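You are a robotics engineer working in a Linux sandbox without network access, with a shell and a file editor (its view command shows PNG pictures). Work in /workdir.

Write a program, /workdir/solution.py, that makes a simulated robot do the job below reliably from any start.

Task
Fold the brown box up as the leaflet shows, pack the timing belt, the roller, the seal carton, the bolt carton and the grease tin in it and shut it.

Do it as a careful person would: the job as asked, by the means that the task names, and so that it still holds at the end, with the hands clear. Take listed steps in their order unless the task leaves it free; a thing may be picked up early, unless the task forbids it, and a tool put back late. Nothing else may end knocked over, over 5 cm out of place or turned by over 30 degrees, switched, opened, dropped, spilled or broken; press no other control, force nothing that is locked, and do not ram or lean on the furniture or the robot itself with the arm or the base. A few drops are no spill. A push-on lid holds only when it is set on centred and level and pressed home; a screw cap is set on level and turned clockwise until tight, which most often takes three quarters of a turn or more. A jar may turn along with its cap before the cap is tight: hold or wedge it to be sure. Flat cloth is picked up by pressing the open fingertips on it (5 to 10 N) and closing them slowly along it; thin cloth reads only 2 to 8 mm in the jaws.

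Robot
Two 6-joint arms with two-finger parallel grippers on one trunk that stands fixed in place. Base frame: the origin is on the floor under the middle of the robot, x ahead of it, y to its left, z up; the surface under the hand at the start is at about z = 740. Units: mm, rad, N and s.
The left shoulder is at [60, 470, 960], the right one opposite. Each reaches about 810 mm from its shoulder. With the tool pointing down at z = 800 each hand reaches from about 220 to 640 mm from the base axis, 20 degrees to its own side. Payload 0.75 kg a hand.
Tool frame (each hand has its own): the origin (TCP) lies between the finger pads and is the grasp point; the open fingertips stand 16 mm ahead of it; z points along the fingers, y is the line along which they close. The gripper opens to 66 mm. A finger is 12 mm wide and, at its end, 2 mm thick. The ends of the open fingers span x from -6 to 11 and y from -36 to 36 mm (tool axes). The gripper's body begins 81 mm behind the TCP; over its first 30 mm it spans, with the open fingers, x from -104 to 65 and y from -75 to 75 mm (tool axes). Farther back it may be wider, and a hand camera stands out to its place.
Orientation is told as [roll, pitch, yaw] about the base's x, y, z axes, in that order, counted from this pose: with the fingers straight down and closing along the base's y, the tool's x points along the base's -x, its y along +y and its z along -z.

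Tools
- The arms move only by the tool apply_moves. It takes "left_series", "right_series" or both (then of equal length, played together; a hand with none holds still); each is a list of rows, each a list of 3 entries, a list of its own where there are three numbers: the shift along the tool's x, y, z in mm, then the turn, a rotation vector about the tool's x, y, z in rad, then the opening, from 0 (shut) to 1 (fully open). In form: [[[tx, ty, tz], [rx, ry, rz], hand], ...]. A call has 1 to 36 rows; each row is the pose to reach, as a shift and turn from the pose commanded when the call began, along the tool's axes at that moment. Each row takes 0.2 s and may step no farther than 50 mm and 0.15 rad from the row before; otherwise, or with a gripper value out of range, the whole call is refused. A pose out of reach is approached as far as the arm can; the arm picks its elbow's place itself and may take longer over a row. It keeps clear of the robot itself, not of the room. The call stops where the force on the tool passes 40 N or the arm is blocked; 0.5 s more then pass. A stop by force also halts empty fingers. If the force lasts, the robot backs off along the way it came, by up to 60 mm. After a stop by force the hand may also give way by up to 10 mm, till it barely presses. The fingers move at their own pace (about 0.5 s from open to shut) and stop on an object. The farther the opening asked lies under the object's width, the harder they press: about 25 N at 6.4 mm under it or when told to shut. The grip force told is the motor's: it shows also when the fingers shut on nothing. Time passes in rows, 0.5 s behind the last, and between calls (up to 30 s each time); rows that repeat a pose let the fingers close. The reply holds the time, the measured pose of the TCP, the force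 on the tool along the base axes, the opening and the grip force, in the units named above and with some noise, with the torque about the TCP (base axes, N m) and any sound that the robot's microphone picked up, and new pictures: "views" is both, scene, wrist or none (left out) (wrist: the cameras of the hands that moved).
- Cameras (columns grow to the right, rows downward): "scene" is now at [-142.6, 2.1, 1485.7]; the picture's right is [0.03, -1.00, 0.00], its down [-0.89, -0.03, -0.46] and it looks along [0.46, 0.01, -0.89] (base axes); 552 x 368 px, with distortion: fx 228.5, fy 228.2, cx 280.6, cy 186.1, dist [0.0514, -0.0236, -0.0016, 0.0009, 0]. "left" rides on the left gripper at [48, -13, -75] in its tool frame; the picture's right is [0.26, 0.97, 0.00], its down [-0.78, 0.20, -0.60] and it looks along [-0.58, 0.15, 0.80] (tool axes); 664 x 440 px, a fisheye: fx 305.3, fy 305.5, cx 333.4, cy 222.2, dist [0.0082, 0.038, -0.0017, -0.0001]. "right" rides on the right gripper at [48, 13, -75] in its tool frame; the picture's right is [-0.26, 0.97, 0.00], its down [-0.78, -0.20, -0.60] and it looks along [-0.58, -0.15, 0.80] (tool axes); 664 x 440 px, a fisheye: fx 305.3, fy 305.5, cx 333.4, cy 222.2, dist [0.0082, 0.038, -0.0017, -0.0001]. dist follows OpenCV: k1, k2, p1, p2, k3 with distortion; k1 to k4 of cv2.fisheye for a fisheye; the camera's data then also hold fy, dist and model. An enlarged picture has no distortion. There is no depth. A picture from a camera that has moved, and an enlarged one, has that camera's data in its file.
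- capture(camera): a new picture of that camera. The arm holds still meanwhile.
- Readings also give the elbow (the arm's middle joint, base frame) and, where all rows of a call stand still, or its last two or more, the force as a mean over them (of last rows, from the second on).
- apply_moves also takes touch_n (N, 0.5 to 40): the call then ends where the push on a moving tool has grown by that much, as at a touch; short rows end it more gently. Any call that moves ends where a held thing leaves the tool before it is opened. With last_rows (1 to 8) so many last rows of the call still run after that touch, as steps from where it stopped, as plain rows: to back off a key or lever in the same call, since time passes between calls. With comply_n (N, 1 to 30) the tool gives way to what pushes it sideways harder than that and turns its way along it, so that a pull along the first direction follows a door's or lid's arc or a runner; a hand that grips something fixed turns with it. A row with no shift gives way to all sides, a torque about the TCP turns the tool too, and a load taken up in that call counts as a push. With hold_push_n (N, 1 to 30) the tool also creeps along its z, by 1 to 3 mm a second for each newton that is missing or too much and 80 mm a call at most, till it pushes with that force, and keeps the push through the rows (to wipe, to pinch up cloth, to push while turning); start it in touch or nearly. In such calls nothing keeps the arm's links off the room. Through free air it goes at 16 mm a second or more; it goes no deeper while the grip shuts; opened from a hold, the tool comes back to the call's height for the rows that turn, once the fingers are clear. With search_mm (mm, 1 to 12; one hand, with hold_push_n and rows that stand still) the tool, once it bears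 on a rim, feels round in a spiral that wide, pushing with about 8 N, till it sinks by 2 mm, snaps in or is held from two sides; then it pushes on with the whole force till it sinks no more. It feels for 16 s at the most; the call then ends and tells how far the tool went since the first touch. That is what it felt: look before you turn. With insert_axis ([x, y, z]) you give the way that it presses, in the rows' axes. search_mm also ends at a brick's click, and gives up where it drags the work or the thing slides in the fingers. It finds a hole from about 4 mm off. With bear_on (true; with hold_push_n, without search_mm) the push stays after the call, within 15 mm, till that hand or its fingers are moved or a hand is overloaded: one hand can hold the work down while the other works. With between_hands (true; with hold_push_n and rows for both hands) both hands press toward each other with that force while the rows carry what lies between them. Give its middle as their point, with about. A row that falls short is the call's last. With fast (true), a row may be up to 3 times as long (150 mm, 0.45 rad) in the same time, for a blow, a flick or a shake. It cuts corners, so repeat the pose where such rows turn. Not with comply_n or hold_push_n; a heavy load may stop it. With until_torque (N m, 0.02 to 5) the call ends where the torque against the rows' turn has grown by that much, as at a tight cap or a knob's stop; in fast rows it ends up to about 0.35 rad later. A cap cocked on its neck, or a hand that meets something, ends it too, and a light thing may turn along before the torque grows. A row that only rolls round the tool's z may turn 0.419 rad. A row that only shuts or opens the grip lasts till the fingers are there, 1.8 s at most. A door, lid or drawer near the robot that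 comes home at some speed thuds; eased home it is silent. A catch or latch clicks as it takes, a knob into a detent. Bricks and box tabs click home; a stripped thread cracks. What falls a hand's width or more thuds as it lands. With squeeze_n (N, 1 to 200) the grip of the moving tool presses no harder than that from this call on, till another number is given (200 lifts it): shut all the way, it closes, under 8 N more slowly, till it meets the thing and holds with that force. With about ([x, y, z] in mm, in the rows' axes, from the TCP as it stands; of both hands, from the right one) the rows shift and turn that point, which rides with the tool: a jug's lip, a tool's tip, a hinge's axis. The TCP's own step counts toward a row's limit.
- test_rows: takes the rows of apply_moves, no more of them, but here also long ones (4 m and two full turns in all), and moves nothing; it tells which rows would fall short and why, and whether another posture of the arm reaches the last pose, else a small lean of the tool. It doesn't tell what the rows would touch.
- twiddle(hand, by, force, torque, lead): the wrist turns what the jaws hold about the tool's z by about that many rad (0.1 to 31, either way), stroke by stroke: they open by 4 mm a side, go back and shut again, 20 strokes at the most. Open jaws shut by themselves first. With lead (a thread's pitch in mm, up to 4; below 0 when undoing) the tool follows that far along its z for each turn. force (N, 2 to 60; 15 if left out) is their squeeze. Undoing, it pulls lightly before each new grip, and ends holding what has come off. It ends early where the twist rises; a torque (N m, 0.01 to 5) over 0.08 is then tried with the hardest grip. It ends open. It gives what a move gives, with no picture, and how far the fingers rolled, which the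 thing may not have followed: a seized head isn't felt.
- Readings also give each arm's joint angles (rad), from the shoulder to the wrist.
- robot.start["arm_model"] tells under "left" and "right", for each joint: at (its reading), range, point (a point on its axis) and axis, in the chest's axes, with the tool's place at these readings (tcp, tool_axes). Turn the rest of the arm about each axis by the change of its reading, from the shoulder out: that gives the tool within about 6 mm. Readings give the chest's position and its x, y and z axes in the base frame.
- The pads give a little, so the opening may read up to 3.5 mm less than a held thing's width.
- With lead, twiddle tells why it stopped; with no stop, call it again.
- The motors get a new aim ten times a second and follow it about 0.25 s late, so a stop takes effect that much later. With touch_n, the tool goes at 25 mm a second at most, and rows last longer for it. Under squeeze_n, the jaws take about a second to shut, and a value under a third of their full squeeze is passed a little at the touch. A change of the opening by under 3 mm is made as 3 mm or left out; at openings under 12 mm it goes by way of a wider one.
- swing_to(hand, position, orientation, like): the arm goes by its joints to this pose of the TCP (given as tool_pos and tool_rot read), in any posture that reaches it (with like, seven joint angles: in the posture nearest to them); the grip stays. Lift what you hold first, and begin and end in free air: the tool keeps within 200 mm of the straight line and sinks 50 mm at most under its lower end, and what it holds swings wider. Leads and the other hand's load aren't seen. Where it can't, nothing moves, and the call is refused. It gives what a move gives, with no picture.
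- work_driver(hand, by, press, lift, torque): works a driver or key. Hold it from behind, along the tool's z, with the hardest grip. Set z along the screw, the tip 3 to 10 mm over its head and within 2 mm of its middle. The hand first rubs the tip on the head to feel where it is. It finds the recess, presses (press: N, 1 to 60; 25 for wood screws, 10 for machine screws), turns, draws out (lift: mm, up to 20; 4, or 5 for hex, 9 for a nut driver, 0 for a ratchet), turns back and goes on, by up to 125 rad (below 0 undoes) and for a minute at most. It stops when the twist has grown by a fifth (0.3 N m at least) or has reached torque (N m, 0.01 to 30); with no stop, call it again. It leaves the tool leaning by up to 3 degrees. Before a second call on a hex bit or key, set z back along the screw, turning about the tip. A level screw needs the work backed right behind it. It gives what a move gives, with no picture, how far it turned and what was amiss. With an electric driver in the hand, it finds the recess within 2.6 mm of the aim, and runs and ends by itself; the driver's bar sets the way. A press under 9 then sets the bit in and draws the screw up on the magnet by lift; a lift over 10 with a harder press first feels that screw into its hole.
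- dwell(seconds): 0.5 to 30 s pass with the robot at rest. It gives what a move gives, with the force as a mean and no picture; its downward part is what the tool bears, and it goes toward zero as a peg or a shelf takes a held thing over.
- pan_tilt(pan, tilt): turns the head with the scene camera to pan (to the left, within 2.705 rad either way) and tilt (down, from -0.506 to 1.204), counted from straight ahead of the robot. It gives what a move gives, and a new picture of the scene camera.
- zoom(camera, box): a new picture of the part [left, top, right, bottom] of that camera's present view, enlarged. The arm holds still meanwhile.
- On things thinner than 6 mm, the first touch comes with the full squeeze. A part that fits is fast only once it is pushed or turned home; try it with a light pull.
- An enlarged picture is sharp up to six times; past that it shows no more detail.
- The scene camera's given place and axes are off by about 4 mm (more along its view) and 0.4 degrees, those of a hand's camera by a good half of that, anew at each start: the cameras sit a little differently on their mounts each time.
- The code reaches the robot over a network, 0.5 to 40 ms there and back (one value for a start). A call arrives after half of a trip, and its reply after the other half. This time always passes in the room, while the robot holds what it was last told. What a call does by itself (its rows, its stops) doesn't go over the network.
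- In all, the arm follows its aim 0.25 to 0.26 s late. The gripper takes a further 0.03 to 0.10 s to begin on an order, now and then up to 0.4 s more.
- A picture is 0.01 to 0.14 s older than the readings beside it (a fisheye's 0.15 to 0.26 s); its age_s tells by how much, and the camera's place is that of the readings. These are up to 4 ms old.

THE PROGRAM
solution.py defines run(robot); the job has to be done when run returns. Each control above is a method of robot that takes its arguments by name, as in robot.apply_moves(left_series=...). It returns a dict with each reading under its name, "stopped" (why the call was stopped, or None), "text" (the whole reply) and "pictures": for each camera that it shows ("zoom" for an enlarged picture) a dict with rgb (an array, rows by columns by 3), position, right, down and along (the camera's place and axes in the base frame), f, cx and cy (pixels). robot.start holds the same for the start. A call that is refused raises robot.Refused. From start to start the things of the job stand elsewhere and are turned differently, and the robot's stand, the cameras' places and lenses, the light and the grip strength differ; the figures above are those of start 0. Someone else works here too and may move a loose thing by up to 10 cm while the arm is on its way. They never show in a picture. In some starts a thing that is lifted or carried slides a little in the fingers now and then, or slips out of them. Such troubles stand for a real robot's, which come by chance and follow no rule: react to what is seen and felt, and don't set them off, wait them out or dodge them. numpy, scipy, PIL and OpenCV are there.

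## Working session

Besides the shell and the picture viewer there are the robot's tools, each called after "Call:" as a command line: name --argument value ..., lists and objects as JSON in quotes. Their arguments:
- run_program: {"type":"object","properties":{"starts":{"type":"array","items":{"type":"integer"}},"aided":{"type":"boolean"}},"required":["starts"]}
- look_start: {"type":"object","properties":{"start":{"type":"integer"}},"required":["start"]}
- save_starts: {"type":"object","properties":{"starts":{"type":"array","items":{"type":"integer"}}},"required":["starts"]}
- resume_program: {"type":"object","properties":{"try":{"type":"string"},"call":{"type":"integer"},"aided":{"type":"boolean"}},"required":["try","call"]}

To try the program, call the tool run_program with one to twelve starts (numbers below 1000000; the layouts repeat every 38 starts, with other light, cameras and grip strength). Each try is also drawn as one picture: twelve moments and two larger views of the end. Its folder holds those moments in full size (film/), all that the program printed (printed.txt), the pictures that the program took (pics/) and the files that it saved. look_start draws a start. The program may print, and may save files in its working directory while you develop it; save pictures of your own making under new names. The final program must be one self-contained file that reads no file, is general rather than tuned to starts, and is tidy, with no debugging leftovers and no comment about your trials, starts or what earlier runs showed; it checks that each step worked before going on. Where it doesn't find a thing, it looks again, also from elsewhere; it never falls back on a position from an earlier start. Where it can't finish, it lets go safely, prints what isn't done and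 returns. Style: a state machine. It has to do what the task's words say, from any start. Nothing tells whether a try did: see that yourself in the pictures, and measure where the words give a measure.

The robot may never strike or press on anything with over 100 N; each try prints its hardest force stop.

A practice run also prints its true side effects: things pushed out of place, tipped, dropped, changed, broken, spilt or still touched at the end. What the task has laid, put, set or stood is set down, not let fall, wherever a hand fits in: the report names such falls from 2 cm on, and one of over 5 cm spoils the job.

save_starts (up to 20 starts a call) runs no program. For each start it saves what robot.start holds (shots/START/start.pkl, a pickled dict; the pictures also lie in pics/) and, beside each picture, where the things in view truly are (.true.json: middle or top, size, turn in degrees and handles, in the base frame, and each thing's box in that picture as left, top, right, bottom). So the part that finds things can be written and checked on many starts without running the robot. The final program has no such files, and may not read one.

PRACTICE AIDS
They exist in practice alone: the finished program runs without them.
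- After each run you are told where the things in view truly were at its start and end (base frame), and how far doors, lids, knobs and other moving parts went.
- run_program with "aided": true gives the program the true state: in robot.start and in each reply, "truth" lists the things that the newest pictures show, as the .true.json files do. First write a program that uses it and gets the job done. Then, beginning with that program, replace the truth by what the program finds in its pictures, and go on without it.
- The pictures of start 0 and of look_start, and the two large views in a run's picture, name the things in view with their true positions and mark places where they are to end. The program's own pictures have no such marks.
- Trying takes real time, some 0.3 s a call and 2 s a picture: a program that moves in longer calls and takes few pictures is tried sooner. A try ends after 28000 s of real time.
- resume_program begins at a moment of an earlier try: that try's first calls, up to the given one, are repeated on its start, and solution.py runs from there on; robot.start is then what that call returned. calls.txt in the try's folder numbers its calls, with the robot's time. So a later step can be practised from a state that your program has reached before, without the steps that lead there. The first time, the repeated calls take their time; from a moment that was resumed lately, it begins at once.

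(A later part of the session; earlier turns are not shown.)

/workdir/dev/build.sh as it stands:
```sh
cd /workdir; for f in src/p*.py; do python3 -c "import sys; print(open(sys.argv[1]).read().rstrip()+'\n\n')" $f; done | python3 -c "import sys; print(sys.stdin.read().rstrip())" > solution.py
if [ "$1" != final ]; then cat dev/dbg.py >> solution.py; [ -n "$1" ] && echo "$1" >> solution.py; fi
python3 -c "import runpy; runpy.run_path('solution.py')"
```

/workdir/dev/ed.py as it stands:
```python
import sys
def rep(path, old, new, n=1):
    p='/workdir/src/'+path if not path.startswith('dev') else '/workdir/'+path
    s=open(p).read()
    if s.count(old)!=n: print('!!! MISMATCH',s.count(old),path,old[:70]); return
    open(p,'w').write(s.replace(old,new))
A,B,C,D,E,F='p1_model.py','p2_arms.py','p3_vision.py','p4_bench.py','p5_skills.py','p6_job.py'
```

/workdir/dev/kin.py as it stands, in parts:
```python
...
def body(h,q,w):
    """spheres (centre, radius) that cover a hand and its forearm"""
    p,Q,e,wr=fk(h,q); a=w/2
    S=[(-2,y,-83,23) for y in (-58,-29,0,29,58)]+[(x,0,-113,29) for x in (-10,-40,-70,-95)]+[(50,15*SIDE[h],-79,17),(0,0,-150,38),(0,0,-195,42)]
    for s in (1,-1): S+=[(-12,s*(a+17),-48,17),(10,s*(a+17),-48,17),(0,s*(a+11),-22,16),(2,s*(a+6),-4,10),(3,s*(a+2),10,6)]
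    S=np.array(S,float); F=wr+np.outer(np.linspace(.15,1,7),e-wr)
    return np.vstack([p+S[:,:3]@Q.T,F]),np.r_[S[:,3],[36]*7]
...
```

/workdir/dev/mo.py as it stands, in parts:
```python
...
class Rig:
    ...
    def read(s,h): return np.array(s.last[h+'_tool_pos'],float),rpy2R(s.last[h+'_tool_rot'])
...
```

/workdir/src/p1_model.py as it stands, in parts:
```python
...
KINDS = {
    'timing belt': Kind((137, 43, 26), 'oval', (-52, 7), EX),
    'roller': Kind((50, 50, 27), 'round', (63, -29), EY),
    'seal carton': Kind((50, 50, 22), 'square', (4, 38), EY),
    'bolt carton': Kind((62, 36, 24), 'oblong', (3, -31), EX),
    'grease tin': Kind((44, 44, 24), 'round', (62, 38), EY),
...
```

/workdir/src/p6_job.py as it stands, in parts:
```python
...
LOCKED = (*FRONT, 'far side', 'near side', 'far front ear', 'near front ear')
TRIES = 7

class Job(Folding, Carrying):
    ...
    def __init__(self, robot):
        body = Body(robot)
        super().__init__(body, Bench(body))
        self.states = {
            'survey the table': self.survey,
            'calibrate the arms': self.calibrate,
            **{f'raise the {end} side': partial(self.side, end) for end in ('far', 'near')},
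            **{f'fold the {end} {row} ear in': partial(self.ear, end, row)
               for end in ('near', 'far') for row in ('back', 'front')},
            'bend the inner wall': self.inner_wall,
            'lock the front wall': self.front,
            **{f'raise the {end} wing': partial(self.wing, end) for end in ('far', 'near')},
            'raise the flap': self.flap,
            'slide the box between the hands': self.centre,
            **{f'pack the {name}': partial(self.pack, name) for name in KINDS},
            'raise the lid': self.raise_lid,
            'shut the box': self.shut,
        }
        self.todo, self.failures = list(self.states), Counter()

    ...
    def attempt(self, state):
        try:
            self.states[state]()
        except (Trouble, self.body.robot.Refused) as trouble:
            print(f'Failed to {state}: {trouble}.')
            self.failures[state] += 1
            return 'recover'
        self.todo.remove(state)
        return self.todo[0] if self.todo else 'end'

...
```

```bash
cd /workdir && sed -n 335,380p src/p5_skills.py; grep -n "def travel" -A48 src/p2_arms.py; grep -n "^KINDS" -B3 -A12 src/p1_model.py; grep -n "def solids" -A22 src/p1_model.py
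```

```text
                arm.wait(1)
        if not 7 < arm.width < 12:
            raise Trouble('the inner wall did not come down')
        arm.move(way(-88, 12, 0, rows=2), way(-88, 12, 16, rows=4), way(-88, 22, 16, rows=4))
        arm.move(way(-88, 22, 0, rows=1), way(-88, 22, 0, rows=5), squeeze_n=15)
        self.lift_off(thumb)
        top = thumb.descend(Way(box.at(-65, -87, 50), box.tool(EX, 43 * EY - 8 * EX), 0), (27, 17, 10))
        thumb.move(top._replace(push=-4 * UP, rows=3))
        for force, z in (16, 17), (23, 12), (29, 7):
            self.body.play({thumb: thumb.line([top._replace(push=-force * box.axes @ (0, 0.25, 1), rows=5)]),
                            arm: arm.line([way(-88, z, 0, press=12, rows=5)])})
        thumb.move(top._replace(rows=3), top._replace(tip=top.tip + box.axes @ (0, 30, 30)))
        arm.move(way(-88, 7, 0, press=5), way(-88, 7, 16, rows=4))
        self.lift_off(arm, opening=30)

    def seat_front(self):
        """Press the locked double wall right home with the shut fingertips of both hands."""
        box, tops = self.bench.box, {}
        for arm, lean in (self.right, -30 * EY), (self.left, 43 * EY - 8 * EX):
            top = Way(box.at(55 * arm.sign, -87, 50), box.tool(-arm.sign * EX, lean), 0)
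            self.approach(arm, top._replace(tip=top.tip + 30 * UP))
            tops[arm] = arm.descend(top, (27, 17, 10))
        pushes = dict.fromkeys(tops, 4.0)
        for _ in range(5):
            self.body.play({arm: arm.line([top._replace(push=-pushes[arm] * UP, rows=5)]) for arm, top in tops.items()})
            pushes = {arm: min(30, push + np.clip(31 - arm.force[2], 0, 8)) for arm, push in pushes.items()}
        self.body.play({arm: arm.line([top._replace(rows=4), top._replace(tip=top.tip + 40 * UP)])
                        for arm, top in tops.items()})

    def steady(self, arm, side):
        """Take hold of a side wall, press the box down on the table and draw the wall out to make room for its wing."""
        box = self.bench.box

        def ways(closing):
            return [Way(box.at(side * HALF_X, -35, 32), box.tool(closing * EX, -28 * EY), 22)]

        way = ways(self.easiest(arm, (1, -1), ways))[0]
        self.approach(arm, way._replace(tip=way.tip + 40 * UP))
        way = arm.descend(way, (30, 20, 8))
        outward = Way(way.tip, rotation(0.1 * side * box.axes[:, 1]) @ way.axes, 0, box.axes @ (5 * side, 0, -12), 4)
        arm.move(way, way._replace(opening=0, rows=7), way._replace(opening=0, push=-12 * UP), outward, squeeze_n=15)
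        if not 1 < arm.width < 5:
            raise Trouble('the side wall is not in the fingers')

    def lift_lid(self, arm):
        """Take the lid by its near wing and bend it up, so that a finger fits under it."""
235:    def travel(self, way, solids, finger=0, margin=15):
236-        """Go to a pose through free air."""
237-        goal = self.solve(way, finger)
238-        if goal is None:
239-            raise Trouble(f'a pose is out of the {self.name} hand\'s reach')
240-        if self.adrift:
241-            self.anchor()
242-        q, rows = self.row.joints, []
243-        for corner in self.route(goal, self.width if len(self.load) else way.opening, solids, margin):
244-            lag = np.clip(self.row.lag + 4 * (corner - q), LAG_DOWN, LAG_UP)
245-            rows += [Row(p, lag, ZERO, way.opening, self.aim(p, lag)) for p in [*self.between(q, corner), corner]]
246-            q = corner
247-        self.body.play({self: rows})
248-
249-    def wait(self, seconds, **options):
250-        self.body.play({self: [self.row._replace(order=None)] * max(1, round(seconds / 0.2))}, **options)
251-
252-    def descend(self, way, levels, finger=0):
253-        """Go down toward a pose by stages, taking up the arm's error on the way; returns the pose to ask for."""
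254-        bias = np.zeros(3)
255-        for stage, level in enumerate(levels):
256-            self.move(way._replace(tip=way.tip + level * UP + bias), finger=finger, step=10)
257-            error = way.tip + level * UP - self.tip(finger)
258-            if stage and error[2] < -9:
259-                raise Trouble(f'the {self.name} hand came down on something')
260-            bias += 0.8 * error
261-        return way._replace(tip=way.tip + bias)
262-
263-    def bear(self, way, force, finger=0):
264-        """Come down on something and push until the motors report this force; returns the push that this takes."""
265-        push = way.push - 0.6 * force * UP
266-        self.move(way._replace(push=push), way._replace(push=push, rows=3), finger=finger, step=5)
267-        push = push - np.clip(force - self.force[2], 0, 0.6 * force) * UP
268-        self.move(way._replace(push=push), finger=finger)
269-        return push
270-
271-
272-class Body:
273-    """Both arms and the link to the robot."""
274-
275-    def __init__(self, robot):
276-        self.robot, self.last, self.clicks = robot, robot.start, 0
277-        self.left, self.right = self.arms = Arm(self, 'left'), Arm(self, 'right')
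278-
279-    def play(self, plans, **options):
280-        """Run rows on one arm or both. False: card slid out of the fingers. Any other stop raises Trouble."""
281-        series = {arm: self.fill(arm, rows) for arm, rows in plans.items()}
282-        length = max(map(len, series.values()))
283-        for first in range(0, length, 36):
243-
244-# size: length, width, height; slot: its place in the box; closing: the box axis along which it is held there
245-Kind = namedtuple('Kind', 'size shape slot closing')
246:KINDS = {
247-    'timing belt': Kind((137, 43, 26), 'oval', (-52, 7), EX),
248-    'roller': Kind((50, 50, 27), 'round', (63, -29), EY),
249-    'seal carton': Kind((50, 50, 22), 'square', (4, 38), EY),
250-    'bolt carton': Kind((62, 36, 24), 'oblong', (3, -31), EX),
251-    'grease tin': Kind((44, 44, 24), 'round', (62, 38), EY),
252-}
253-UPRIGHT, ON_SIDE, ON_END = range(3)
254-STANCES = np.eye(3), roll(np.pi / 2), roll(np.pi / 2) @ yaw(np.pi / 2)
255-
256-
257-def prism(shape, length, width, bottom, top):
258-    if shape in ('square', 'oblong'):
239:    def solids(self):
240-        return [block(PANELS[name].corners.min(0), PANELS[name].corners.max(0), *frame)
241-                for name, frame in self.frames().items()]
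242-
243-
244-# size: length, width, height; slot: its place in the box; closing: the box axis along which it is held there
245-Kind = namedtuple('Kind', 'size shape slot closing')
246-KINDS = {
247-    'timing belt': Kind((137, 43, 26), 'oval', (-52, 7), EX),
248-    'roller': Kind((50, 50, 27), 'round', (63, -29), EY),
249-    'seal carton': Kind((50, 50, 22), 'square', (4, 38), EY),
250-    'bolt carton': Kind((62, 36, 24), 'oblong', (3, -31), EX),
251-    'grease tin': Kind((44, 44, 24), 'round', (62, 38), EY),
252-}
253-UPRIGHT, ON_SIDE, ON_END = range(3)
254-STANCES = np.eye(3), roll(np.pi / 2), roll(np.pi / 2) @ yaw(np.pi / 2)
255-
256-
257-def prism(shape, length, width, bottom, top):
258-    if shape in ('square', 'oblong'):
259-        flat = np.array([(1, 1), (-1, 1), (-1, -1), (1, -1)]) * (length / 2, width / 2)
260-    else:
261-        flat = heading(np.arange(7.5, 360, 15)).T * width / 2
```

```bash
cd /workdir && rm -rf src_bak_149 && cp -r src src_bak_149 && python3 - <<'EOF'
exec(open('/workdir/dev/ed.py').read())
rep(F, """            **{f'pack the {name}': partial(self.pack, name) for name in KINDS},
            'raise the lid': self.raise_lid,
""", """            'raise the lid': self.raise_lid,
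            **{f'pack the {name}': partial(self.pack, name) for name in KINDS},
""")
rep(F, "except (Trouble, self.body.robot.Refused) as trouble:", "except Exception as trouble:", 2)
rep(F, "TRIES = 7", "TRIES = 9")
EOF
cat dev/sum.sh; sh dev/build.sh "MAX_FAIL=12"
```

```text
for d in /workdir/runs/$1_start*; do echo "--- $(basename $d)"; grep -E "^Failed|^Not done|^The box|NOTE.*stopped|^final|Traceback|Error" $d/printed.txt | cut -c1-170; done
```

Call:
run_program --starts '[83,84,85,86,87,89,90,91]' --aided true

```text
start 83: the program ran to its end; ended at 3198 s after 1959 calls; force stops 0; side effects: none; picture: runs/150_start83/film.png
truly, at the start (base frame, mm): brown box middle [349.0, -81.0, 741.0], turned 11.0 degrees; timing belt middle [383.0, -401.0, 753.0], turned 156.0 degrees; brown box inside top [348.0, -79.0, 743.0], turned 11.0 degrees; roller middle [521.0, -365.0, 753.0], turned -140.0 degrees; seal carton middle [497.0, 331.0, 751.0], turned 178.0 degrees; bolt carton middle [639.0, 281.0, 752.0], turned -27.0 degrees; grease tin middle [379.0, 334.0, 752.0], turned 161.0 degrees; brown box right lid wing middle [419.0, 166.0, 741.0], turned to 0.0 degrees (shut 90.0, open 0.0); brown box lid middle [306.0, 141.0, 741.0], turned to 0.0 degrees (shut 90.0, open 0.0); brown box lid flap middle [286.0, 246.0, 741.0], turned to 0.0 degrees (shut 90.0, open 0.0); brown box front wall middle [370.0, -195.0, 741.0], turned to -0.0 degrees (shut 90.0, open 0.0); brown box wall top middle [375.0, -222.0, 741.0], turned to -0.0 degrees (shut 90.0, open 0.0); brown box left front ear middle [247.0, -220.0, 741.0], turned to -0.0 degrees (shut 90.0, open 0.0); brown box right back ear middle [450.0, 56.0, 741.0], turned to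 0.0 degrees (shut 90.0, open 0.0); brown box left side middle [225.0, -105.0, 741.0], turned to 0.0 degrees (shut 90.0, open 0.0); brown box back wall middle [327.0, 33.0, 741.0], turned to -0.0 degrees (shut 90.0, open 0.0)
truly, at the end (base frame, mm): brown box middle [368.0, -169.0, 741.0], turned -3.0 degrees; timing belt middle [317.0, -153.0, 756.0], turned 88.0 degrees; brown box inside top [368.0, -168.0, 743.0], turned -3.0 degrees; roller middle [432.0, -200.0, 756.0], turned -140.0 degrees; seal carton middle [470.0, 425.0, 751.0], turned 179.0 degrees; bolt carton middle [639.0, 281.0, 752.0], turned -27.0 degrees; grease tin middle [368.0, 387.0, 752.0], turned 162.0 degrees; vice jaw middle [183.0, -780.0, 950.0], slid to -0.0 (shut 0.0, open 80.0); vice screw bar middle [108.0, -780.0, 926.0], turned to -0.0 degrees (shut 0.0, open 200.0); brown box wall top middle [363.0, -258.0, 789.0], turned to 94.3 degrees (shut 90.0, open 0.0); brown box front wall middle [362.0, -261.0, 766.0], turned to 89.4 degrees (shut 90.0, open 0.0); brown box inner wall middle [363.0, -254.0, 765.0], turned to 84.8 degrees (shut 90.0, open 0.0); scrap tray middle [425.0, 710.0, 753.0], turned -90.0 degrees; brown box left side middle [266.0, -164.0, 766.0], turned to 89.7 degrees (shut 90.0, open 0.0); brown box lid flap middle [383.0, 96.0, 897.0], turned to 52.5 degrees (shut 90.0, open 0.0)
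truly, parts that move: brown box right lid wing turns from 90 (shut) to 0 (open) degrees: 0 at the start, 0 to 160 on the way, 90.6 at the end; brown box lid turns from 90 (shut) to 0 (open) degrees: 0 at the start, -1.1 to 10.7 on the way, -0.2 at the end; brown box lid flap turns from 90 (shut) to 0 (open) degrees: 0 at the start, 0 to 102.2 on the way, 52.5 at the end; brown box front wall turns from 90 (shut) to 0 (open) degrees: -0 at the start, -0.2 to 90.7 on the way, 89.4 at the end; brown box wall top turns from 90 (shut) to 0 (open) degrees: -0 at the start, -0.1 to 98.5 on the way, 94.3 at the end; brown box left front ear turns from 90 (shut) to 0 (open) degrees: -0 at the start, -71.1 to 147.8 on the way, 89.6 at the end; brown box right back ear turns from 90 (shut) to 0 (open) degrees: 0 at the start, -70 to 154.5 on the way, 86.1 at the end; brown box left side turns from 90 (shut) to 0 (open) degrees: 0 at the start, 0 to 158.8 on the way, 89.7 at the end

start 84: the program ran to its end; ended at 3144 s after 1876 calls; force stops 0; side effects: none; picture: runs/150_start84/film.png
truly, at the start (base frame, mm): brown box middle [440.0, -31.0, 741.0], turned 21.0 degrees; timing belt middle [650.0, -291.0, 753.0], turned 123.0 degrees; brown box inside top [439.0, -29.0, 743.0], turned 21.0 degrees; roller middle [338.0, -337.0, 753.0], turned 136.0 degrees; seal carton middle [572.0, 373.0, 751.0], turned -51.0 degrees; bolt carton middle [411.0, 435.0, 752.0], turned -66.0 degrees; grease tin middle [702.0, 471.0, 752.0], turned 134.0 degrees; brown box left side middle [322.0, -75.0, 741.0], turned to 0.0 degrees (shut 90.0, open 0.0); brown box left back ear middle [282.0, 33.0, 741.0], turned to 0.0 degrees (shut 90.0, open 0.0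); brown box left front ear middle [364.0, -185.0, 741.0], turned to -0.0 degrees (shut 90.0, open 0.0); brown box back wall middle [399.0, 78.0, 741.0], turned to -0.0 degrees (shut 90.0, open 0.0); brown box left lid wing middle [251.0, 143.0, 741.0], turned to 0.0 degrees (shut 90.0, open 0.0); brown box lid middle [360.0, 181.0, 741.0], turned to 0.0 degrees (shut 90.0, open 0.0); brown box front wall middle [481.0, -139.0, 741.0], turned to -0.0 degrees (shut 90.0, open 0.0); brown box wall top middle [490.0, -165.0, 741.0], turned to -0.0 degrees (shut 90.0, open 0.0); brown box lid flap middle [323.0, 280.0, 741.0], turned to 0.0 degrees (shut 90.0, open 0.0)
truly, at the end (base frame, mm): brown box middle [373.0, -142.0, 741.0], turned -1.0 degrees; timing belt middle [321.0, -126.0, 756.0], turned 89.0 degrees; brown box inside top [373.0, -141.0, 743.0], turned -1.0 degrees; roller middle [438.0, -170.0, 756.0], turned 134.0 degrees; seal carton middle [507.0, 430.0, 751.0], turned 90.0 degrees; bolt carton middle [411.0, 435.0, 752.0], turned -66.0 degrees; grease tin middle [702.0, 471.0, 752.0], turned 134.0 degrees; vice jaw middle [283.0, -680.0, 950.0], slid to -0.0 (shut 0.0, open 80.0); vice screw bar middle [208.0, -680.0, 926.0], turned to -0.0 degrees (shut 0.0, open 200.0); brown box wall top middle [372.0, -231.0, 789.0], turned to 94.2 degrees (shut 90.0, open 0.0); brown box front wall middle [372.0, -234.0, 766.0], turned to 89.4 degrees (shut 90.0, open 0.0); brown box inner wall middle [372.0, -227.0, 765.0], turned to 85.0 degrees (shut 90.0, open 0.0); brown box lid flap middle [377.0, 125.0, 897.0], turned to 48.9 degrees (shut 90.0, open 0.0)
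truly, parts that move: brown box left side turns from 90 (shut) to 0 (open) degrees: 0 at the start, 0 to 158.5 on the way, 89.7 at the end; brown box left back ear turns from 90 (shut) to 0 (open) degrees: 0 at the start, -71 to 160.4 on the way, 88.3 at the end; brown box left front ear turns from 90 (shut) to 0 (open) degrees: -0 at the start, -71.1 to 149 on the way, 89.6 at the end; brown box back wall turns from 90 (shut) to 0 (open) degrees: -0 at the start, -0.2 to 60.6 on the way, 38.1 at the end; brown box left lid wing turns from 90 (shut) to 0 (open) degrees: 0 at the start, 0 to 161.8 on the way, 92.8 at the end; brown box lid turns from 90 (shut) to 0 (open) degrees: 0 at the start, -1 to 10.2 on the way, -0.2 at the end; brown box front wall turns from 90 (shut) to 0 (open) degrees: -0 at the start, -0.2 to 90.6 on the way, 89.4 at the end; brown box wall top turns from 90 (shut) to 0 (open) degrees: -0 at the start, -0 to 98.3 on the way, 94.2 at the end

start 85: the program ran to its end; ended at 3376 s after 2023 calls; force stops 1, the hardest at 40 N; side effects: none; picture: runs/150_start85/film.png
truly, at the start (base frame, mm): brown box middle [424.0, -45.0, 741.0], turned 24.0 degrees; timing belt middle [679.0, -362.0, 753.0], turned 136.0 degrees; brown box inside top [423.0, -44.0, 743.0], turned 24.0 degrees; roller middle [486.0, -381.0, 753.0], turned 6.0 degrees; seal carton middle [325.0, 376.0, 751.0], turned -63.0 degrees; bolt carton middle [467.0, 343.0, 752.0], turned -101.0 degrees; grease tin middle [560.0, 255.0, 752.0], turned -109.0 degrees; brown box left front ear middle [357.0, -203.0, 741.0], turned to -0.0 degrees (shut 90.0, open 0.0); brown box front wall middle [471.0, -151.0, 741.0], turned to -0.0 degrees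 (shut 90.0, open 0.0); brown box wall top middle [482.0, -176.0, 741.0], turned to -0.0 degrees (shut 90.0, open 0.0); brown box left side middle [309.0, -96.0, 741.0], turned to 0.0 degrees (shut 90.0, open 0.0); brown box inner wall middle [493.0, -201.0, 741.0], turned to -0.0 degrees (shut 90.0, open 0.0); brown box right front ear middle [586.0, -102.0, 741.0], turned to -0.0 degrees (shut 90.0, open 0.0); brown box lid middle [332.0, 162.0, 741.0], turned to -0.0 degrees (shut 90.0, open 0.0); brown box left back ear middle [263.0, 9.0, 741.0], turned to 0.0 degrees (shut 90.0, open 0.0); brown box back wall middle [377.0, 61.0, 741.0], turned to -0.0 degrees (shut 90.0, open 0.0)
truly, at the end (base frame, mm): brown box middle [359.0, -152.0, 741.0], turned -9.0 degrees; timing belt middle [309.0, -136.0, 756.0], turned -99.0 degrees; brown box inside top [359.0, -150.0, 743.0], turned -9.0 degrees; roller middle [417.0, -189.0, 756.0], turned -2.0 degrees; seal carton middle [326.0, 429.0, 751.0], turned -90.0 degrees; bolt carton middle [427.0, 409.0, 752.0], turned 0.0 degrees; grease tin middle [525.0, 389.0, 752.0], turned -109.0 degrees; vice jaw middle [283.0, -780.0, 950.0], slid to -0.0 (shut 0.0, open 80.0); vice screw bar middle [208.0, -780.0, 926.0], turned to -0.0 degrees (shut 0.0, open 200.0); brown box wall top middle [345.0, -239.0, 789.0], turned to 92.8 degrees (shut 90.0, open 0.0); brown box front wall middle [344.0, -242.0, 766.0], turned to 89.4 degrees (shut 90.0, open 0.0); brown box inner wall middle [346.0, -235.0, 766.0], turned to 86.3 degrees (shut 90.0, open 0.0); brown box lid flap middle [402.0, 113.0, 895.0], turned to 49.7 degrees (shut 90.0, open 0.0); scrap tray middle [525.0, 710.0, 753.0], turned -90.0 degrees
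truly, parts that move: brown box left front ear turns from 90 (shut) to 0 (open) degrees: -0 at the start, -68.9 to 147.5 on the way, 89.6 at the end; brown box front wall turns from 90 (shut) to 0 (open) degrees: -0 at the start, -1 to 90.5 on the way, 89.4 at the end; brown box wall top turns from 90 (shut) to 0 (open) degrees: -0 at the start, -0 to 96.7 on the way, 92.8 at the end; brown box left side turns from 90 (shut) to 0 (open) degrees: 0 at the start, 0 to 158.2 on the way, 89.5 at the end; brown box inner wall turns from 90 (shut) to 0 (open) degrees: -0 at the start, -0.6 to 109.6 on the way, 86.3 at the end; brown box right front ear turns from 90 (shut) to 0 (open) degrees: -0 at the start, -71.2 to 160.7 on the way, 89.6 at the end; brown box lid turns from 90 (shut) to 0 (open) degrees: -0 at the start, -1 to 10.8 on the way, -0.5 at the end; brown box left back ear turns from 90 (shut) to 0 (open) degrees: 0 at the start, -68.9 to 156.8 on the way, 87.3 at the end

start 86: the program ran to its end; ended at 1760 s after 934 calls; force stops 0; side effects: timing belt was let fall 4 cm into its place; picture: runs/150_start86/film.png
truly, at the start (base frame, mm): brown box middle [361.0, -129.0, 741.0], turned -1.0 degrees; timing belt middle [648.0, -448.0, 753.0], turned -67.0 degrees; brown box inside top [361.0, -127.0, 743.0], turned -1.0 degrees; roller middle [395.0, -496.0, 753.0], turned -18.0 degrees; seal carton middle [543.0, 185.0, 751.0], turned -55.0 degrees; bolt carton middle [401.0, 294.0, 752.0], turned -42.0 degrees; grease tin middle [700.0, 180.0, 752.0], turned 137.0 degrees; brown box lid middle [366.0, 97.0, 741.0], turned to 0.0 degrees (shut 90.0, open 0.0); brown box back wall middle [364.0, -13.0, 741.0], turned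 to -0.0 degrees (shut 90.0, open 0.0); brown box front wall middle [358.0, -245.0, 741.0], turned to -0.0 degrees (shut 90.0, open 0.0); brown box wall top middle [357.0, -272.0, 741.0], turned to -0.0 degrees (shut 90.0, open 0.0); brown box left lid wing middle [251.0, 103.0, 741.0], turned to 0.0 degrees (shut 90.0, open 0.0); brown box right front ear middle [483.0, -249.0, 741.0], turned to -0.0 degrees (shut 90.0, open 0.0); brown box inner wall middle [357.0, -299.0, 741.0], turned to 0.0 degrees (shut 90.0, open 0.0); brown box left back ear middle [238.0, -11.0, 741.0], turned to 0.0 degrees (shut 90.0, open 0.0); brown box right lid wing middle [482.0, 98.0, 741.0], turned to 0.0 degrees (shut 90.0, open 0.0)
truly, at the end (base frame, mm): brown box middle [365.0, -144.0, 741.0], turned -2.0 degrees; timing belt middle [656.0, -436.0, 753.0], turned -76.0 degrees; brown box inside top [365.0, -142.0, 743.0], turned -2.0 degrees; roller middle [395.0, -496.0, 753.0], turned -18.0 degrees; seal carton middle [443.0, 389.0, 751.0], turned 89.0 degrees; bolt carton middle [341.0, 389.0, 752.0], turned 0.0 degrees; grease tin middle [700.0, 180.0, 752.0], turned 137.0 degrees; scrap tray middle [425.0, 610.0, 753.0], turned -90.0 degrees; brown box wall top middle [363.0, -232.0, 789.0], turned to 93.9 degrees (shut 90.0, open 0.0); brown box front wall middle [362.0, -235.0, 766.0], turned to 89.4 degrees (shut 90.0, open 0.0); brown box inner wall middle [363.0, -228.0, 765.0], turned to 85.3 degrees (shut 90.0, open 0.0); vice jaw middle [183.0, -880.0, 950.0], slid to -0.0 (shut 0.0, open 80.0); brown box lid flap middle [373.0, 122.0, 897.0], turned to 51.9 degrees (shut 90.0, open 0.0)
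truly, parts that move: brown box lid turns from 90 (shut) to 0 (open) degrees: 0 at the start, -1.2 to 10.9 on the way, -0.2 at the end; brown box back wall turns from 90 (shut) to 0 (open) degrees: -0 at the start, -0.2 to 60.8 on the way, 38.1 at the end; brown box front wall turns from 90 (shut) to 0 (open) degrees: -0 at the start, -1.1 to 90.6 on the way, 89.4 at the end; brown box wall top turns from 90 (shut) to 0 (open) degrees: -0 at the start, -0 to 97.7 on the way, 93.9 at the end; brown box left lid wing turns from 90 (shut) to 0 (open) degrees: 0 at the start, 0 to 159.9 on the way, 92.6 at the end; brown box right front ear turns from 90 (shut) to 0 (open) degrees: -0 at the start, -77.4 to 145.2 on the way, 89.6 at the end; brown box inner wall turns from 90 (shut) to 0 (open) degrees: 0 at the start, 0 to 109.6 on the way, 85.3 at the end; brown box left back ear turns from 90 (shut) to 0 (open) degrees: 0 at the start, -73.7 to 157.2 on the way, 87.6 at the end

start 87: the program ran to its end; ended at 3209 s after 1936 calls; force stops 1, the hardest at 40 N; side effects: none; picture: runs/150_start87/film.png
truly, at the start (base frame, mm): brown box middle [477.0, -79.0, 741.0], turned 27.0 degrees; timing belt middle [700.0, -286.0, 753.0], turned 37.0 degrees; brown box inside top [476.0, -78.0, 743.0], turned 27.0 degrees; roller middle [428.0, -304.0, 753.0], turned 153.0 degrees; seal carton middle [526.0, 370.0, 751.0], turned -70.0 degrees; bolt carton middle [550.0, 467.0, 752.0], turned -25.0 degrees; grease tin middle [599.0, 282.0, 752.0], turned 30.0 degrees; brown box lid middle [375.0, 123.0, 741.0], turned to 0.0 degrees (shut 90.0, open 0.0); brown box lid flap middle [327.0, 217.0, 741.0], turned to 0.0 degrees (shut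 90.0, open 0.0); brown box right lid wing middle [476.0, 178.0, 741.0], turned to 0.0 degrees (shut 90.0, open 0.0); brown box left side middle [365.0, -136.0, 741.0], turned to 0.0 degrees (shut 90.0, open 0.0); brown box left lid wing middle [270.0, 73.0, 741.0], turned to 0.0 degrees (shut 90.0, open 0.0); brown box left back ear middle [313.0, -33.0, 741.0], turned to 0.0 degrees (shut 90.0, open 0.0); brown box back wall middle [425.0, 24.0, 741.0], turned to -0.0 degrees (shut 90.0, open 0.0); brown box right back ear middle [537.0, 80.0, 741.0], turned to 0.0 degrees (shut 90.0, open 0.0); brown box left front ear middle [419.0, -241.0, 741.0], turned to -0.0 degrees (shut 90.0, open 0.0)
truly, at the end (base frame, mm): brown box middle [364.0, -150.0, 741.0], turned -3.0 degrees; timing belt middle [311.0, -143.0, 756.0], turned 88.0 degrees; brown box inside top [364.0, -148.0, 743.0], turned -3.0 degrees; roller middle [426.0, -184.0, 756.0], turned 150.0 degrees; seal carton middle [402.0, 487.0, 751.0], turned -179.0 degrees; bolt carton middle [550.0, 467.0, 752.0], turned -25.0 degrees; grease tin middle [424.0, 387.0, 752.0], turned 31.0 degrees; vice jaw middle [283.0, -730.0, 950.0], slid to -0.0 (shut 0.0, open 80.0); vice screw bar middle [208.0, -730.0, 926.0], turned to -0.0 degrees (shut 0.0, open 200.0); brown box wall top middle [359.0, -238.0, 789.0], turned to 94.2 degrees (shut 90.0, open 0.0); brown box front wall middle [358.0, -241.0, 766.0], turned to 89.4 degrees (shut 90.0, open 0.0); brown box inner wall middle [359.0, -234.0, 765.0], turned to 84.9 degrees (shut 90.0, open 0.0); brown box lid flap middle [379.0, 116.0, 896.0], turned to 53.4 degrees (shut 90.0, open 0.0); brown box left side middle [262.0, -144.0, 766.0], turned to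 89.6 degrees (shut 90.0, open 0.0)
truly, parts that move: brown box lid turns from 90 (shut) to 0 (open) degrees: 0 at the start, -1 to 11.7 on the way, -0.4 at the end; brown box lid flap turns from 90 (shut) to 0 (open) degrees: 0 at the start, 0 to 106.2 on the way, 53.4 at the end; brown box right lid wing turns from 90 (shut) to 0 (open) degrees: 0 at the start, 0 to 161.6 on the way, 85.8 at the end; brown box left side turns from 90 (shut) to 0 (open) degrees: 0 at the start, 0 to 158.7 on the way, 89.6 at the end; brown box left lid wing turns from 90 (shut) to 0 (open) degrees: 0 at the start, 0 to 159.6 on the way, 92.4 at the end; brown box left back ear turns from 90 (shut) to 0 (open) degrees: 0 at the start, -70.2 to 156 on the way, 87.5 at the end; brown box back wall turns from 90 (shut) to 0 (open) degrees: -0 at the start, -0.2 to 60.2 on the way, 37.9 at the end; brown box right back ear turns from 90 (shut) to 0 (open) degrees: 0 at the start, -75 to 159.8 on the way, 88.9 at the end

start 89: the program ran to its end; ended at 2817 s after 1701 calls; force stops 0; side effects: none; picture: runs/150_start89/film.png
truly, at the start (base frame, mm): brown box middle [442.0, -35.0, 741.0], turned 11.0 degrees; timing belt middle [571.0, -476.0, 753.0], turned 46.0 degrees; brown box inside top [442.0, -33.0, 743.0], turned 11.0 degrees; roller middle [442.0, -368.0, 753.0], turned -108.0 degrees; seal carton middle [327.0, 391.0, 751.0], turned -64.0 degrees; bolt carton middle [462.0, 467.0, 752.0], turned 13.0 degrees; grease tin middle [612.0, 274.0, 752.0], turned -44.0 degrees; brown box left side middle [319.0, -60.0, 741.0], turned to 0.0 degrees (shut 90.0, open 0.0); brown box left front ear middle [342.0, -175.0, 741.0], turned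 to -0.0 degrees (shut 90.0, open 0.0); brown box left back ear middle [296.0, 53.0, 741.0], turned to 0.0 degrees (shut 90.0, open 0.0); brown box front wall middle [465.0, -149.0, 741.0], turned to -0.0 degrees (shut 90.0, open 0.0); brown box wall top middle [470.0, -175.0, 741.0], turned to -0.0 degrees (shut 90.0, open 0.0); brown box back wall middle [419.0, 78.0, 741.0], turned to -0.0 degrees (shut 90.0, open 0.0); brown box inner wall middle [475.0, -202.0, 741.0], turned to 0.0 degrees (shut 90.0, open 0.0); brown box left lid wing middle [284.0, 167.0, 741.0], turned to 0.0 degrees (shut 90.0, open 0.0); brown box right side middle [565.0, -10.0, 741.0], turned to 0.0 degrees (shut 90.0, open 0.0)
truly, at the end (base frame, mm): brown box middle [357.0, -155.0, 741.0], turned -2.0 degrees; timing belt middle [302.0, -143.0, 756.0], turned -90.0 degrees; brown box inside top [357.0, -153.0, 743.0], turned -2.0 degrees; roller middle [419.0, -185.0, 756.0], turned -108.0 degrees; seal carton middle [362.0, 424.0, 751.0], turned 179.0 degrees; bolt carton middle [462.0, 467.0, 752.0], turned 13.0 degrees; grease tin middle [612.0, 274.0, 752.0], turned -44.0 degrees; vice jaw middle [233.0, -780.0, 950.0], slid to -0.0 (shut 0.0, open 80.0); vice screw bar middle [158.0, -780.0, 926.0], turned to -0.0 degrees (shut 0.0, open 200.0); brown box wall top middle [354.0, -243.0, 789.0], turned to 94.1 degrees (shut 90.0, open 0.0); brown box front wall middle [354.0, -247.0, 766.0], turned to 89.4 degrees (shut 90.0, open 0.0); brown box inner wall middle [354.0, -239.0, 765.0], turned to 85.0 degrees (shut 90.0, open 0.0); scrap tray middle [475.0, 710.0, 753.0], turned -90.0 degrees; brown box lid flap middle [366.0, 111.0, 897.0], turned to 52.2 degrees (shut 90.0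, open 0.0); brown box left side middle [255.0, -151.0, 766.0], turned to 89.6 degrees (shut 90.0, open 0.0)
truly, parts that move: brown box left side turns from 90 (shut) to 0 (open) degrees: 0 at the start, 0 to 158.1 on the way, 89.6 at the end; brown box left front ear turns from 90 (shut) to 0 (open) degrees: -0 at the start, -68.4 to 145.8 on the way, 89.6 at the end; brown box left back ear turns from 90 (shut) to 0 (open) degrees: 0 at the start, -68.4 to 156.2 on the way, 87.9 at the end; brown box front wall turns from 90 (shut) to 0 (open) degrees: -0 at the start, -0.2 to 90.7 on the way, 89.4 at the end; brown box wall top turns from 90 (shut) to 0 (open) degrees: -0 at the start, -0.1 to 98.3 on the way, 94.1 at the end; brown box back wall turns from 90 (shut) to 0 (open) degrees: -0 at the start, -0.2 to 60.2 on the way, 38.2 at the end; brown box inner wall turns from 90 (shut) to 0 (open) degrees: 0 at the start, 0 to 109.6 on the way, 85 at the end; brown box left lid wing turns from 90 (shut) to 0 (open) degrees: 0 at the start, 0 to 158.7 on the way, 89.6 at the end

start 90: the program ran to its end; ended at 2856 s after 1750 calls; force stops 0; side effects: seal carton was let fall 3 cm into its place; picture: runs/150_start90/film.png
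truly, at the start (base frame, mm): brown box middle [396.0, -116.0, 741.0], turned -1.0 degrees; timing belt middle [501.0, -495.0, 753.0], turned 5.0 degrees; brown box inside top [396.0, -114.0, 743.0], turned -1.0 degrees; roller middle [660.0, -323.0, 753.0], turned -17.0 degrees; seal carton middle [349.0, 329.0, 751.0], turned 73.0 degrees; bolt carton middle [726.0, 268.0, 752.0], turned 86.0 degrees; grease tin middle [540.0, 298.0, 752.0], turned -76.0 degrees; brown box front wall middle [393.0, -231.0, 741.0], turned to -0.0 degrees (shut 90.0, open 0.0); brown box wall top middle [392.0, -259.0, 741.0], turned to -0.0 degrees (shut 90.0, open 0.0); brown box inner wall middle [391.0, -286.0, 741.0], turned to 0.0 degrees (shut 90.0, open 0.0); brown box left front ear middle [267.0, -230.0, 741.0], turned to -0.0 degrees (shut 90.0, open 0.0); brown box left lid wing middle [286.0, 117.0, 741.0], turned to 0.0 degrees (shut 90.0, open 0.0); brown box lid middle [401.0, 111.0, 741.0], turned to 0.0 degrees (shut 90.0, open 0.0); brown box left side middle [270.0, -112.0, 741.0], turned to 0.0 degrees (shut 90.0, open 0.0); brown box left back ear middle [273.0, 3.0, 741.0], turned to 0.0 degrees (shut 90.0, open 0.0); brown box back wall middle [399.0, 0.0, 741.0], turned to -0.0 degrees (shut 90.0, open 0.0)
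truly, at the end (base frame, mm): brown box middle [372.0, -144.0, 741.0], turned -1.0 degrees; timing belt middle [320.0, -132.0, 756.0], turned 89.0 degrees; brown box inside top [372.0, -142.0, 743.0], turned -1.0 degrees; roller middle [435.0, -175.0, 756.0], turned 132.0 degrees; seal carton middle [371.0, 433.0, 751.0], turned 2.0 degrees; bolt carton middle [726.0, 268.0, 752.0], turned 86.0 degrees; grease tin middle [473.0, 398.0, 752.0], turned -77.0 degrees; vice jaw middle [233.0, -830.0, 950.0], slid to -0.0 (shut 0.0, open 80.0); vice screw bar middle [158.0, -830.0, 926.0], turned to -0.0 degrees (shut 0.0, open 200.0); brown box wall top middle [370.0, -232.0, 789.0], turned to 94.2 degrees (shut 90.0, open 0.0); scrap tray middle [475.0, 660.0, 753.0], turned -90.0 degrees; brown box front wall middle [370.0, -236.0, 766.0], turned to 89.4 degrees (shut 90.0, open 0.0); brown box inner wall middle [371.0, -228.0, 765.0], turned to 85.0 degrees (shut 90.0, open 0.0); brown box lid flap middle [378.0, 121.0, 898.0], turned to 52.6 degrees (shut 90.0, open 0.0)
truly, parts that move: brown box front wall turns from 90 (shut) to 0 (open) degrees: -0 at the start, -0.2 to 90.6 on the way, 89.4 at the end; brown box wall top turns from 90 (shut) to 0 (open) degrees: -0 at the start, -0 to 96.9 on the way, 94.2 at the end; brown box inner wall turns from 90 (shut) to 0 (open) degrees: 0 at the start, 0 to 109.6 on the way, 85 at the end; brown box left front ear turns from 90 (shut) to 0 (open) degrees: -0 at the start, -68.5 to 145.4 on the way, 89.6 at the end; brown box left lid wing turns from 90 (shut) to 0 (open) degrees: 0 at the start, 0 to 161.6 on the way, 93.5 at the end; brown box lid turns from 90 (shut) to 0 (open) degrees: 0 at the start, -1.1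 to 11.5 on the way, -0.2 at the end; brown box left side turns from 90 (shut) to 0 (open) degrees: 0 at the start, 0 to 158.2 on the way, 89.7 at the end; brown box left back ear turns from 90 (shut) to 0 (open) degrees: 0 at the start, -68.5 to 157.7 on the way, 87.8 at the end

start 91: the program ran to its end; ended at 3084 s after 1844 calls; force stops 0; side effects: none; picture: runs/150_start91/film.png
truly, at the start (base frame, mm): brown box middle [411.0, -88.0, 741.0], turned -11.0 degrees; timing belt middle [704.0, -333.0, 753.0], turned 121.0 degrees; brown box inside top [412.0, -86.0, 743.0], turned -11.0 degrees; roller middle [508.0, -453.0, 753.0], turned 67.0 degrees; seal carton middle [339.0, 365.0, 751.0], turned 151.0 degrees; bolt carton middle [516.0, 348.0, 752.0], turned 82.0 degrees; grease tin middle [727.0, 370.0, 752.0], turned -102.0 degrees; brown box front wall middle [388.0, -201.0, 741.0], turned to -0.0 degrees (shut 90.0, open 0.0); brown box wall top middle [383.0, -228.0, 741.0], turned to -0.0 degrees (shut 90.0, open 0.0); brown box inner wall middle [378.0, -254.0, 741.0], turned to 0.0 degrees (shut 90.0, open 0.0); brown box left side middle [288.0, -63.0, 741.0], turned to 0.0 degrees (shut 90.0, open 0.0); brown box left front ear middle [265.0, -178.0, 741.0], turned to -0.0 degrees (shut 90.0, open 0.0); brown box right side middle [534.0, -113.0, 741.0], turned to 0.0 degrees (shut 90.0, open 0.0); brown box right front ear middle [511.0, -228.0, 741.0], turned to -0.0 degrees (shut 90.0, open 0.0); brown box back wall middle [434.0, 26.0, 741.0], turned to -0.0 degrees (shut 90.0, open 0.0); brown box left back ear middle [311.0, 50.0, 741.0], turned to 0.0 degrees (shut 90.0, open 0.0)
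truly, at the end (base frame, mm): brown box middle [367.0, -148.0, 741.0], turned 2.0 degrees; timing belt middle [313.0, -142.0, 756.0], turned 90.0 degrees; brown box inside top [367.0, -146.0, 743.0], turned 2.0 degrees; roller middle [429.0, -176.0, 756.0], turned 70.0 degrees; seal carton middle [339.0, 430.0, 751.0], turned 89.0 degrees; bolt carton middle [443.0, 408.0, 752.0], turned 180.0 degrees; grease tin middle [727.0, 370.0, 752.0], turned -102.0 degrees; vice jaw middle [283.0, -780.0, 950.0], slid to -0.0 (shut 0.0, open 80.0); vice screw bar middle [208.0, -780.0, 926.0], turned to -0.0 degrees (shut 0.0, open 200.0); brown box wall top middle [370.0, -236.0, 789.0], turned to 94.2 degrees (shut 90.0, open 0.0); brown box front wall middle [370.0, -239.0, 766.0], turned to 89.4 degrees (shut 90.0, open 0.0); brown box inner wall middle [370.0, -232.0, 765.0], turned to 85.0 degrees (shut 90.0, open 0.0); brown box lid flap middle [359.0, 120.0, 895.0], turned to 53.2 degrees (shut 90.0, open 0.0); scrap tray middle [525.0, 710.0, 753.0], turned -90.0 degrees; brown box left side middle [265.0, -151.0, 766.0], turned to 89.7 degrees (shut 90.0, open 0.0)
truly, parts that move: brown box front wall turns from 90 (shut) to 0 (open) degrees: -0 at the start, -0.2 to 90.7 on the way, 89.4 at the end; brown box wall top turns from 90 (shut) to 0 (open) degrees: -0 at the start, -0 to 98.4 on the way, 94.2 at the end; brown box inner wall turns from 90 (shut) to 0 (open) degrees: 0 at the start, 0 to 109.7 on the way, 85 at the end; brown box left side turns from 90 (shut) to 0 (open) degrees: 0 at the start, 0 to 158.3 on the way, 89.7 at the end; brown box left front ear turns from 90 (shut) to 0 (open) degrees: -0 at the start, -68.6 to 147 on the way, 89.6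 at the end; brown box right side turns from 90 (shut) to 0 (open) degrees: 0 at the start, 0 to 160.6 on the way, 90 at the end; brown box right front ear turns from 90 (shut) to 0 (open) degrees: -0 at the start, -77.4 to 145.2 on the way, 89.6 at the end; brown box back wall turns from 90 (shut) to 0 (open) degrees: -0 at the start, -0.2 to 59.9 on the way, 37.5 at the end
```

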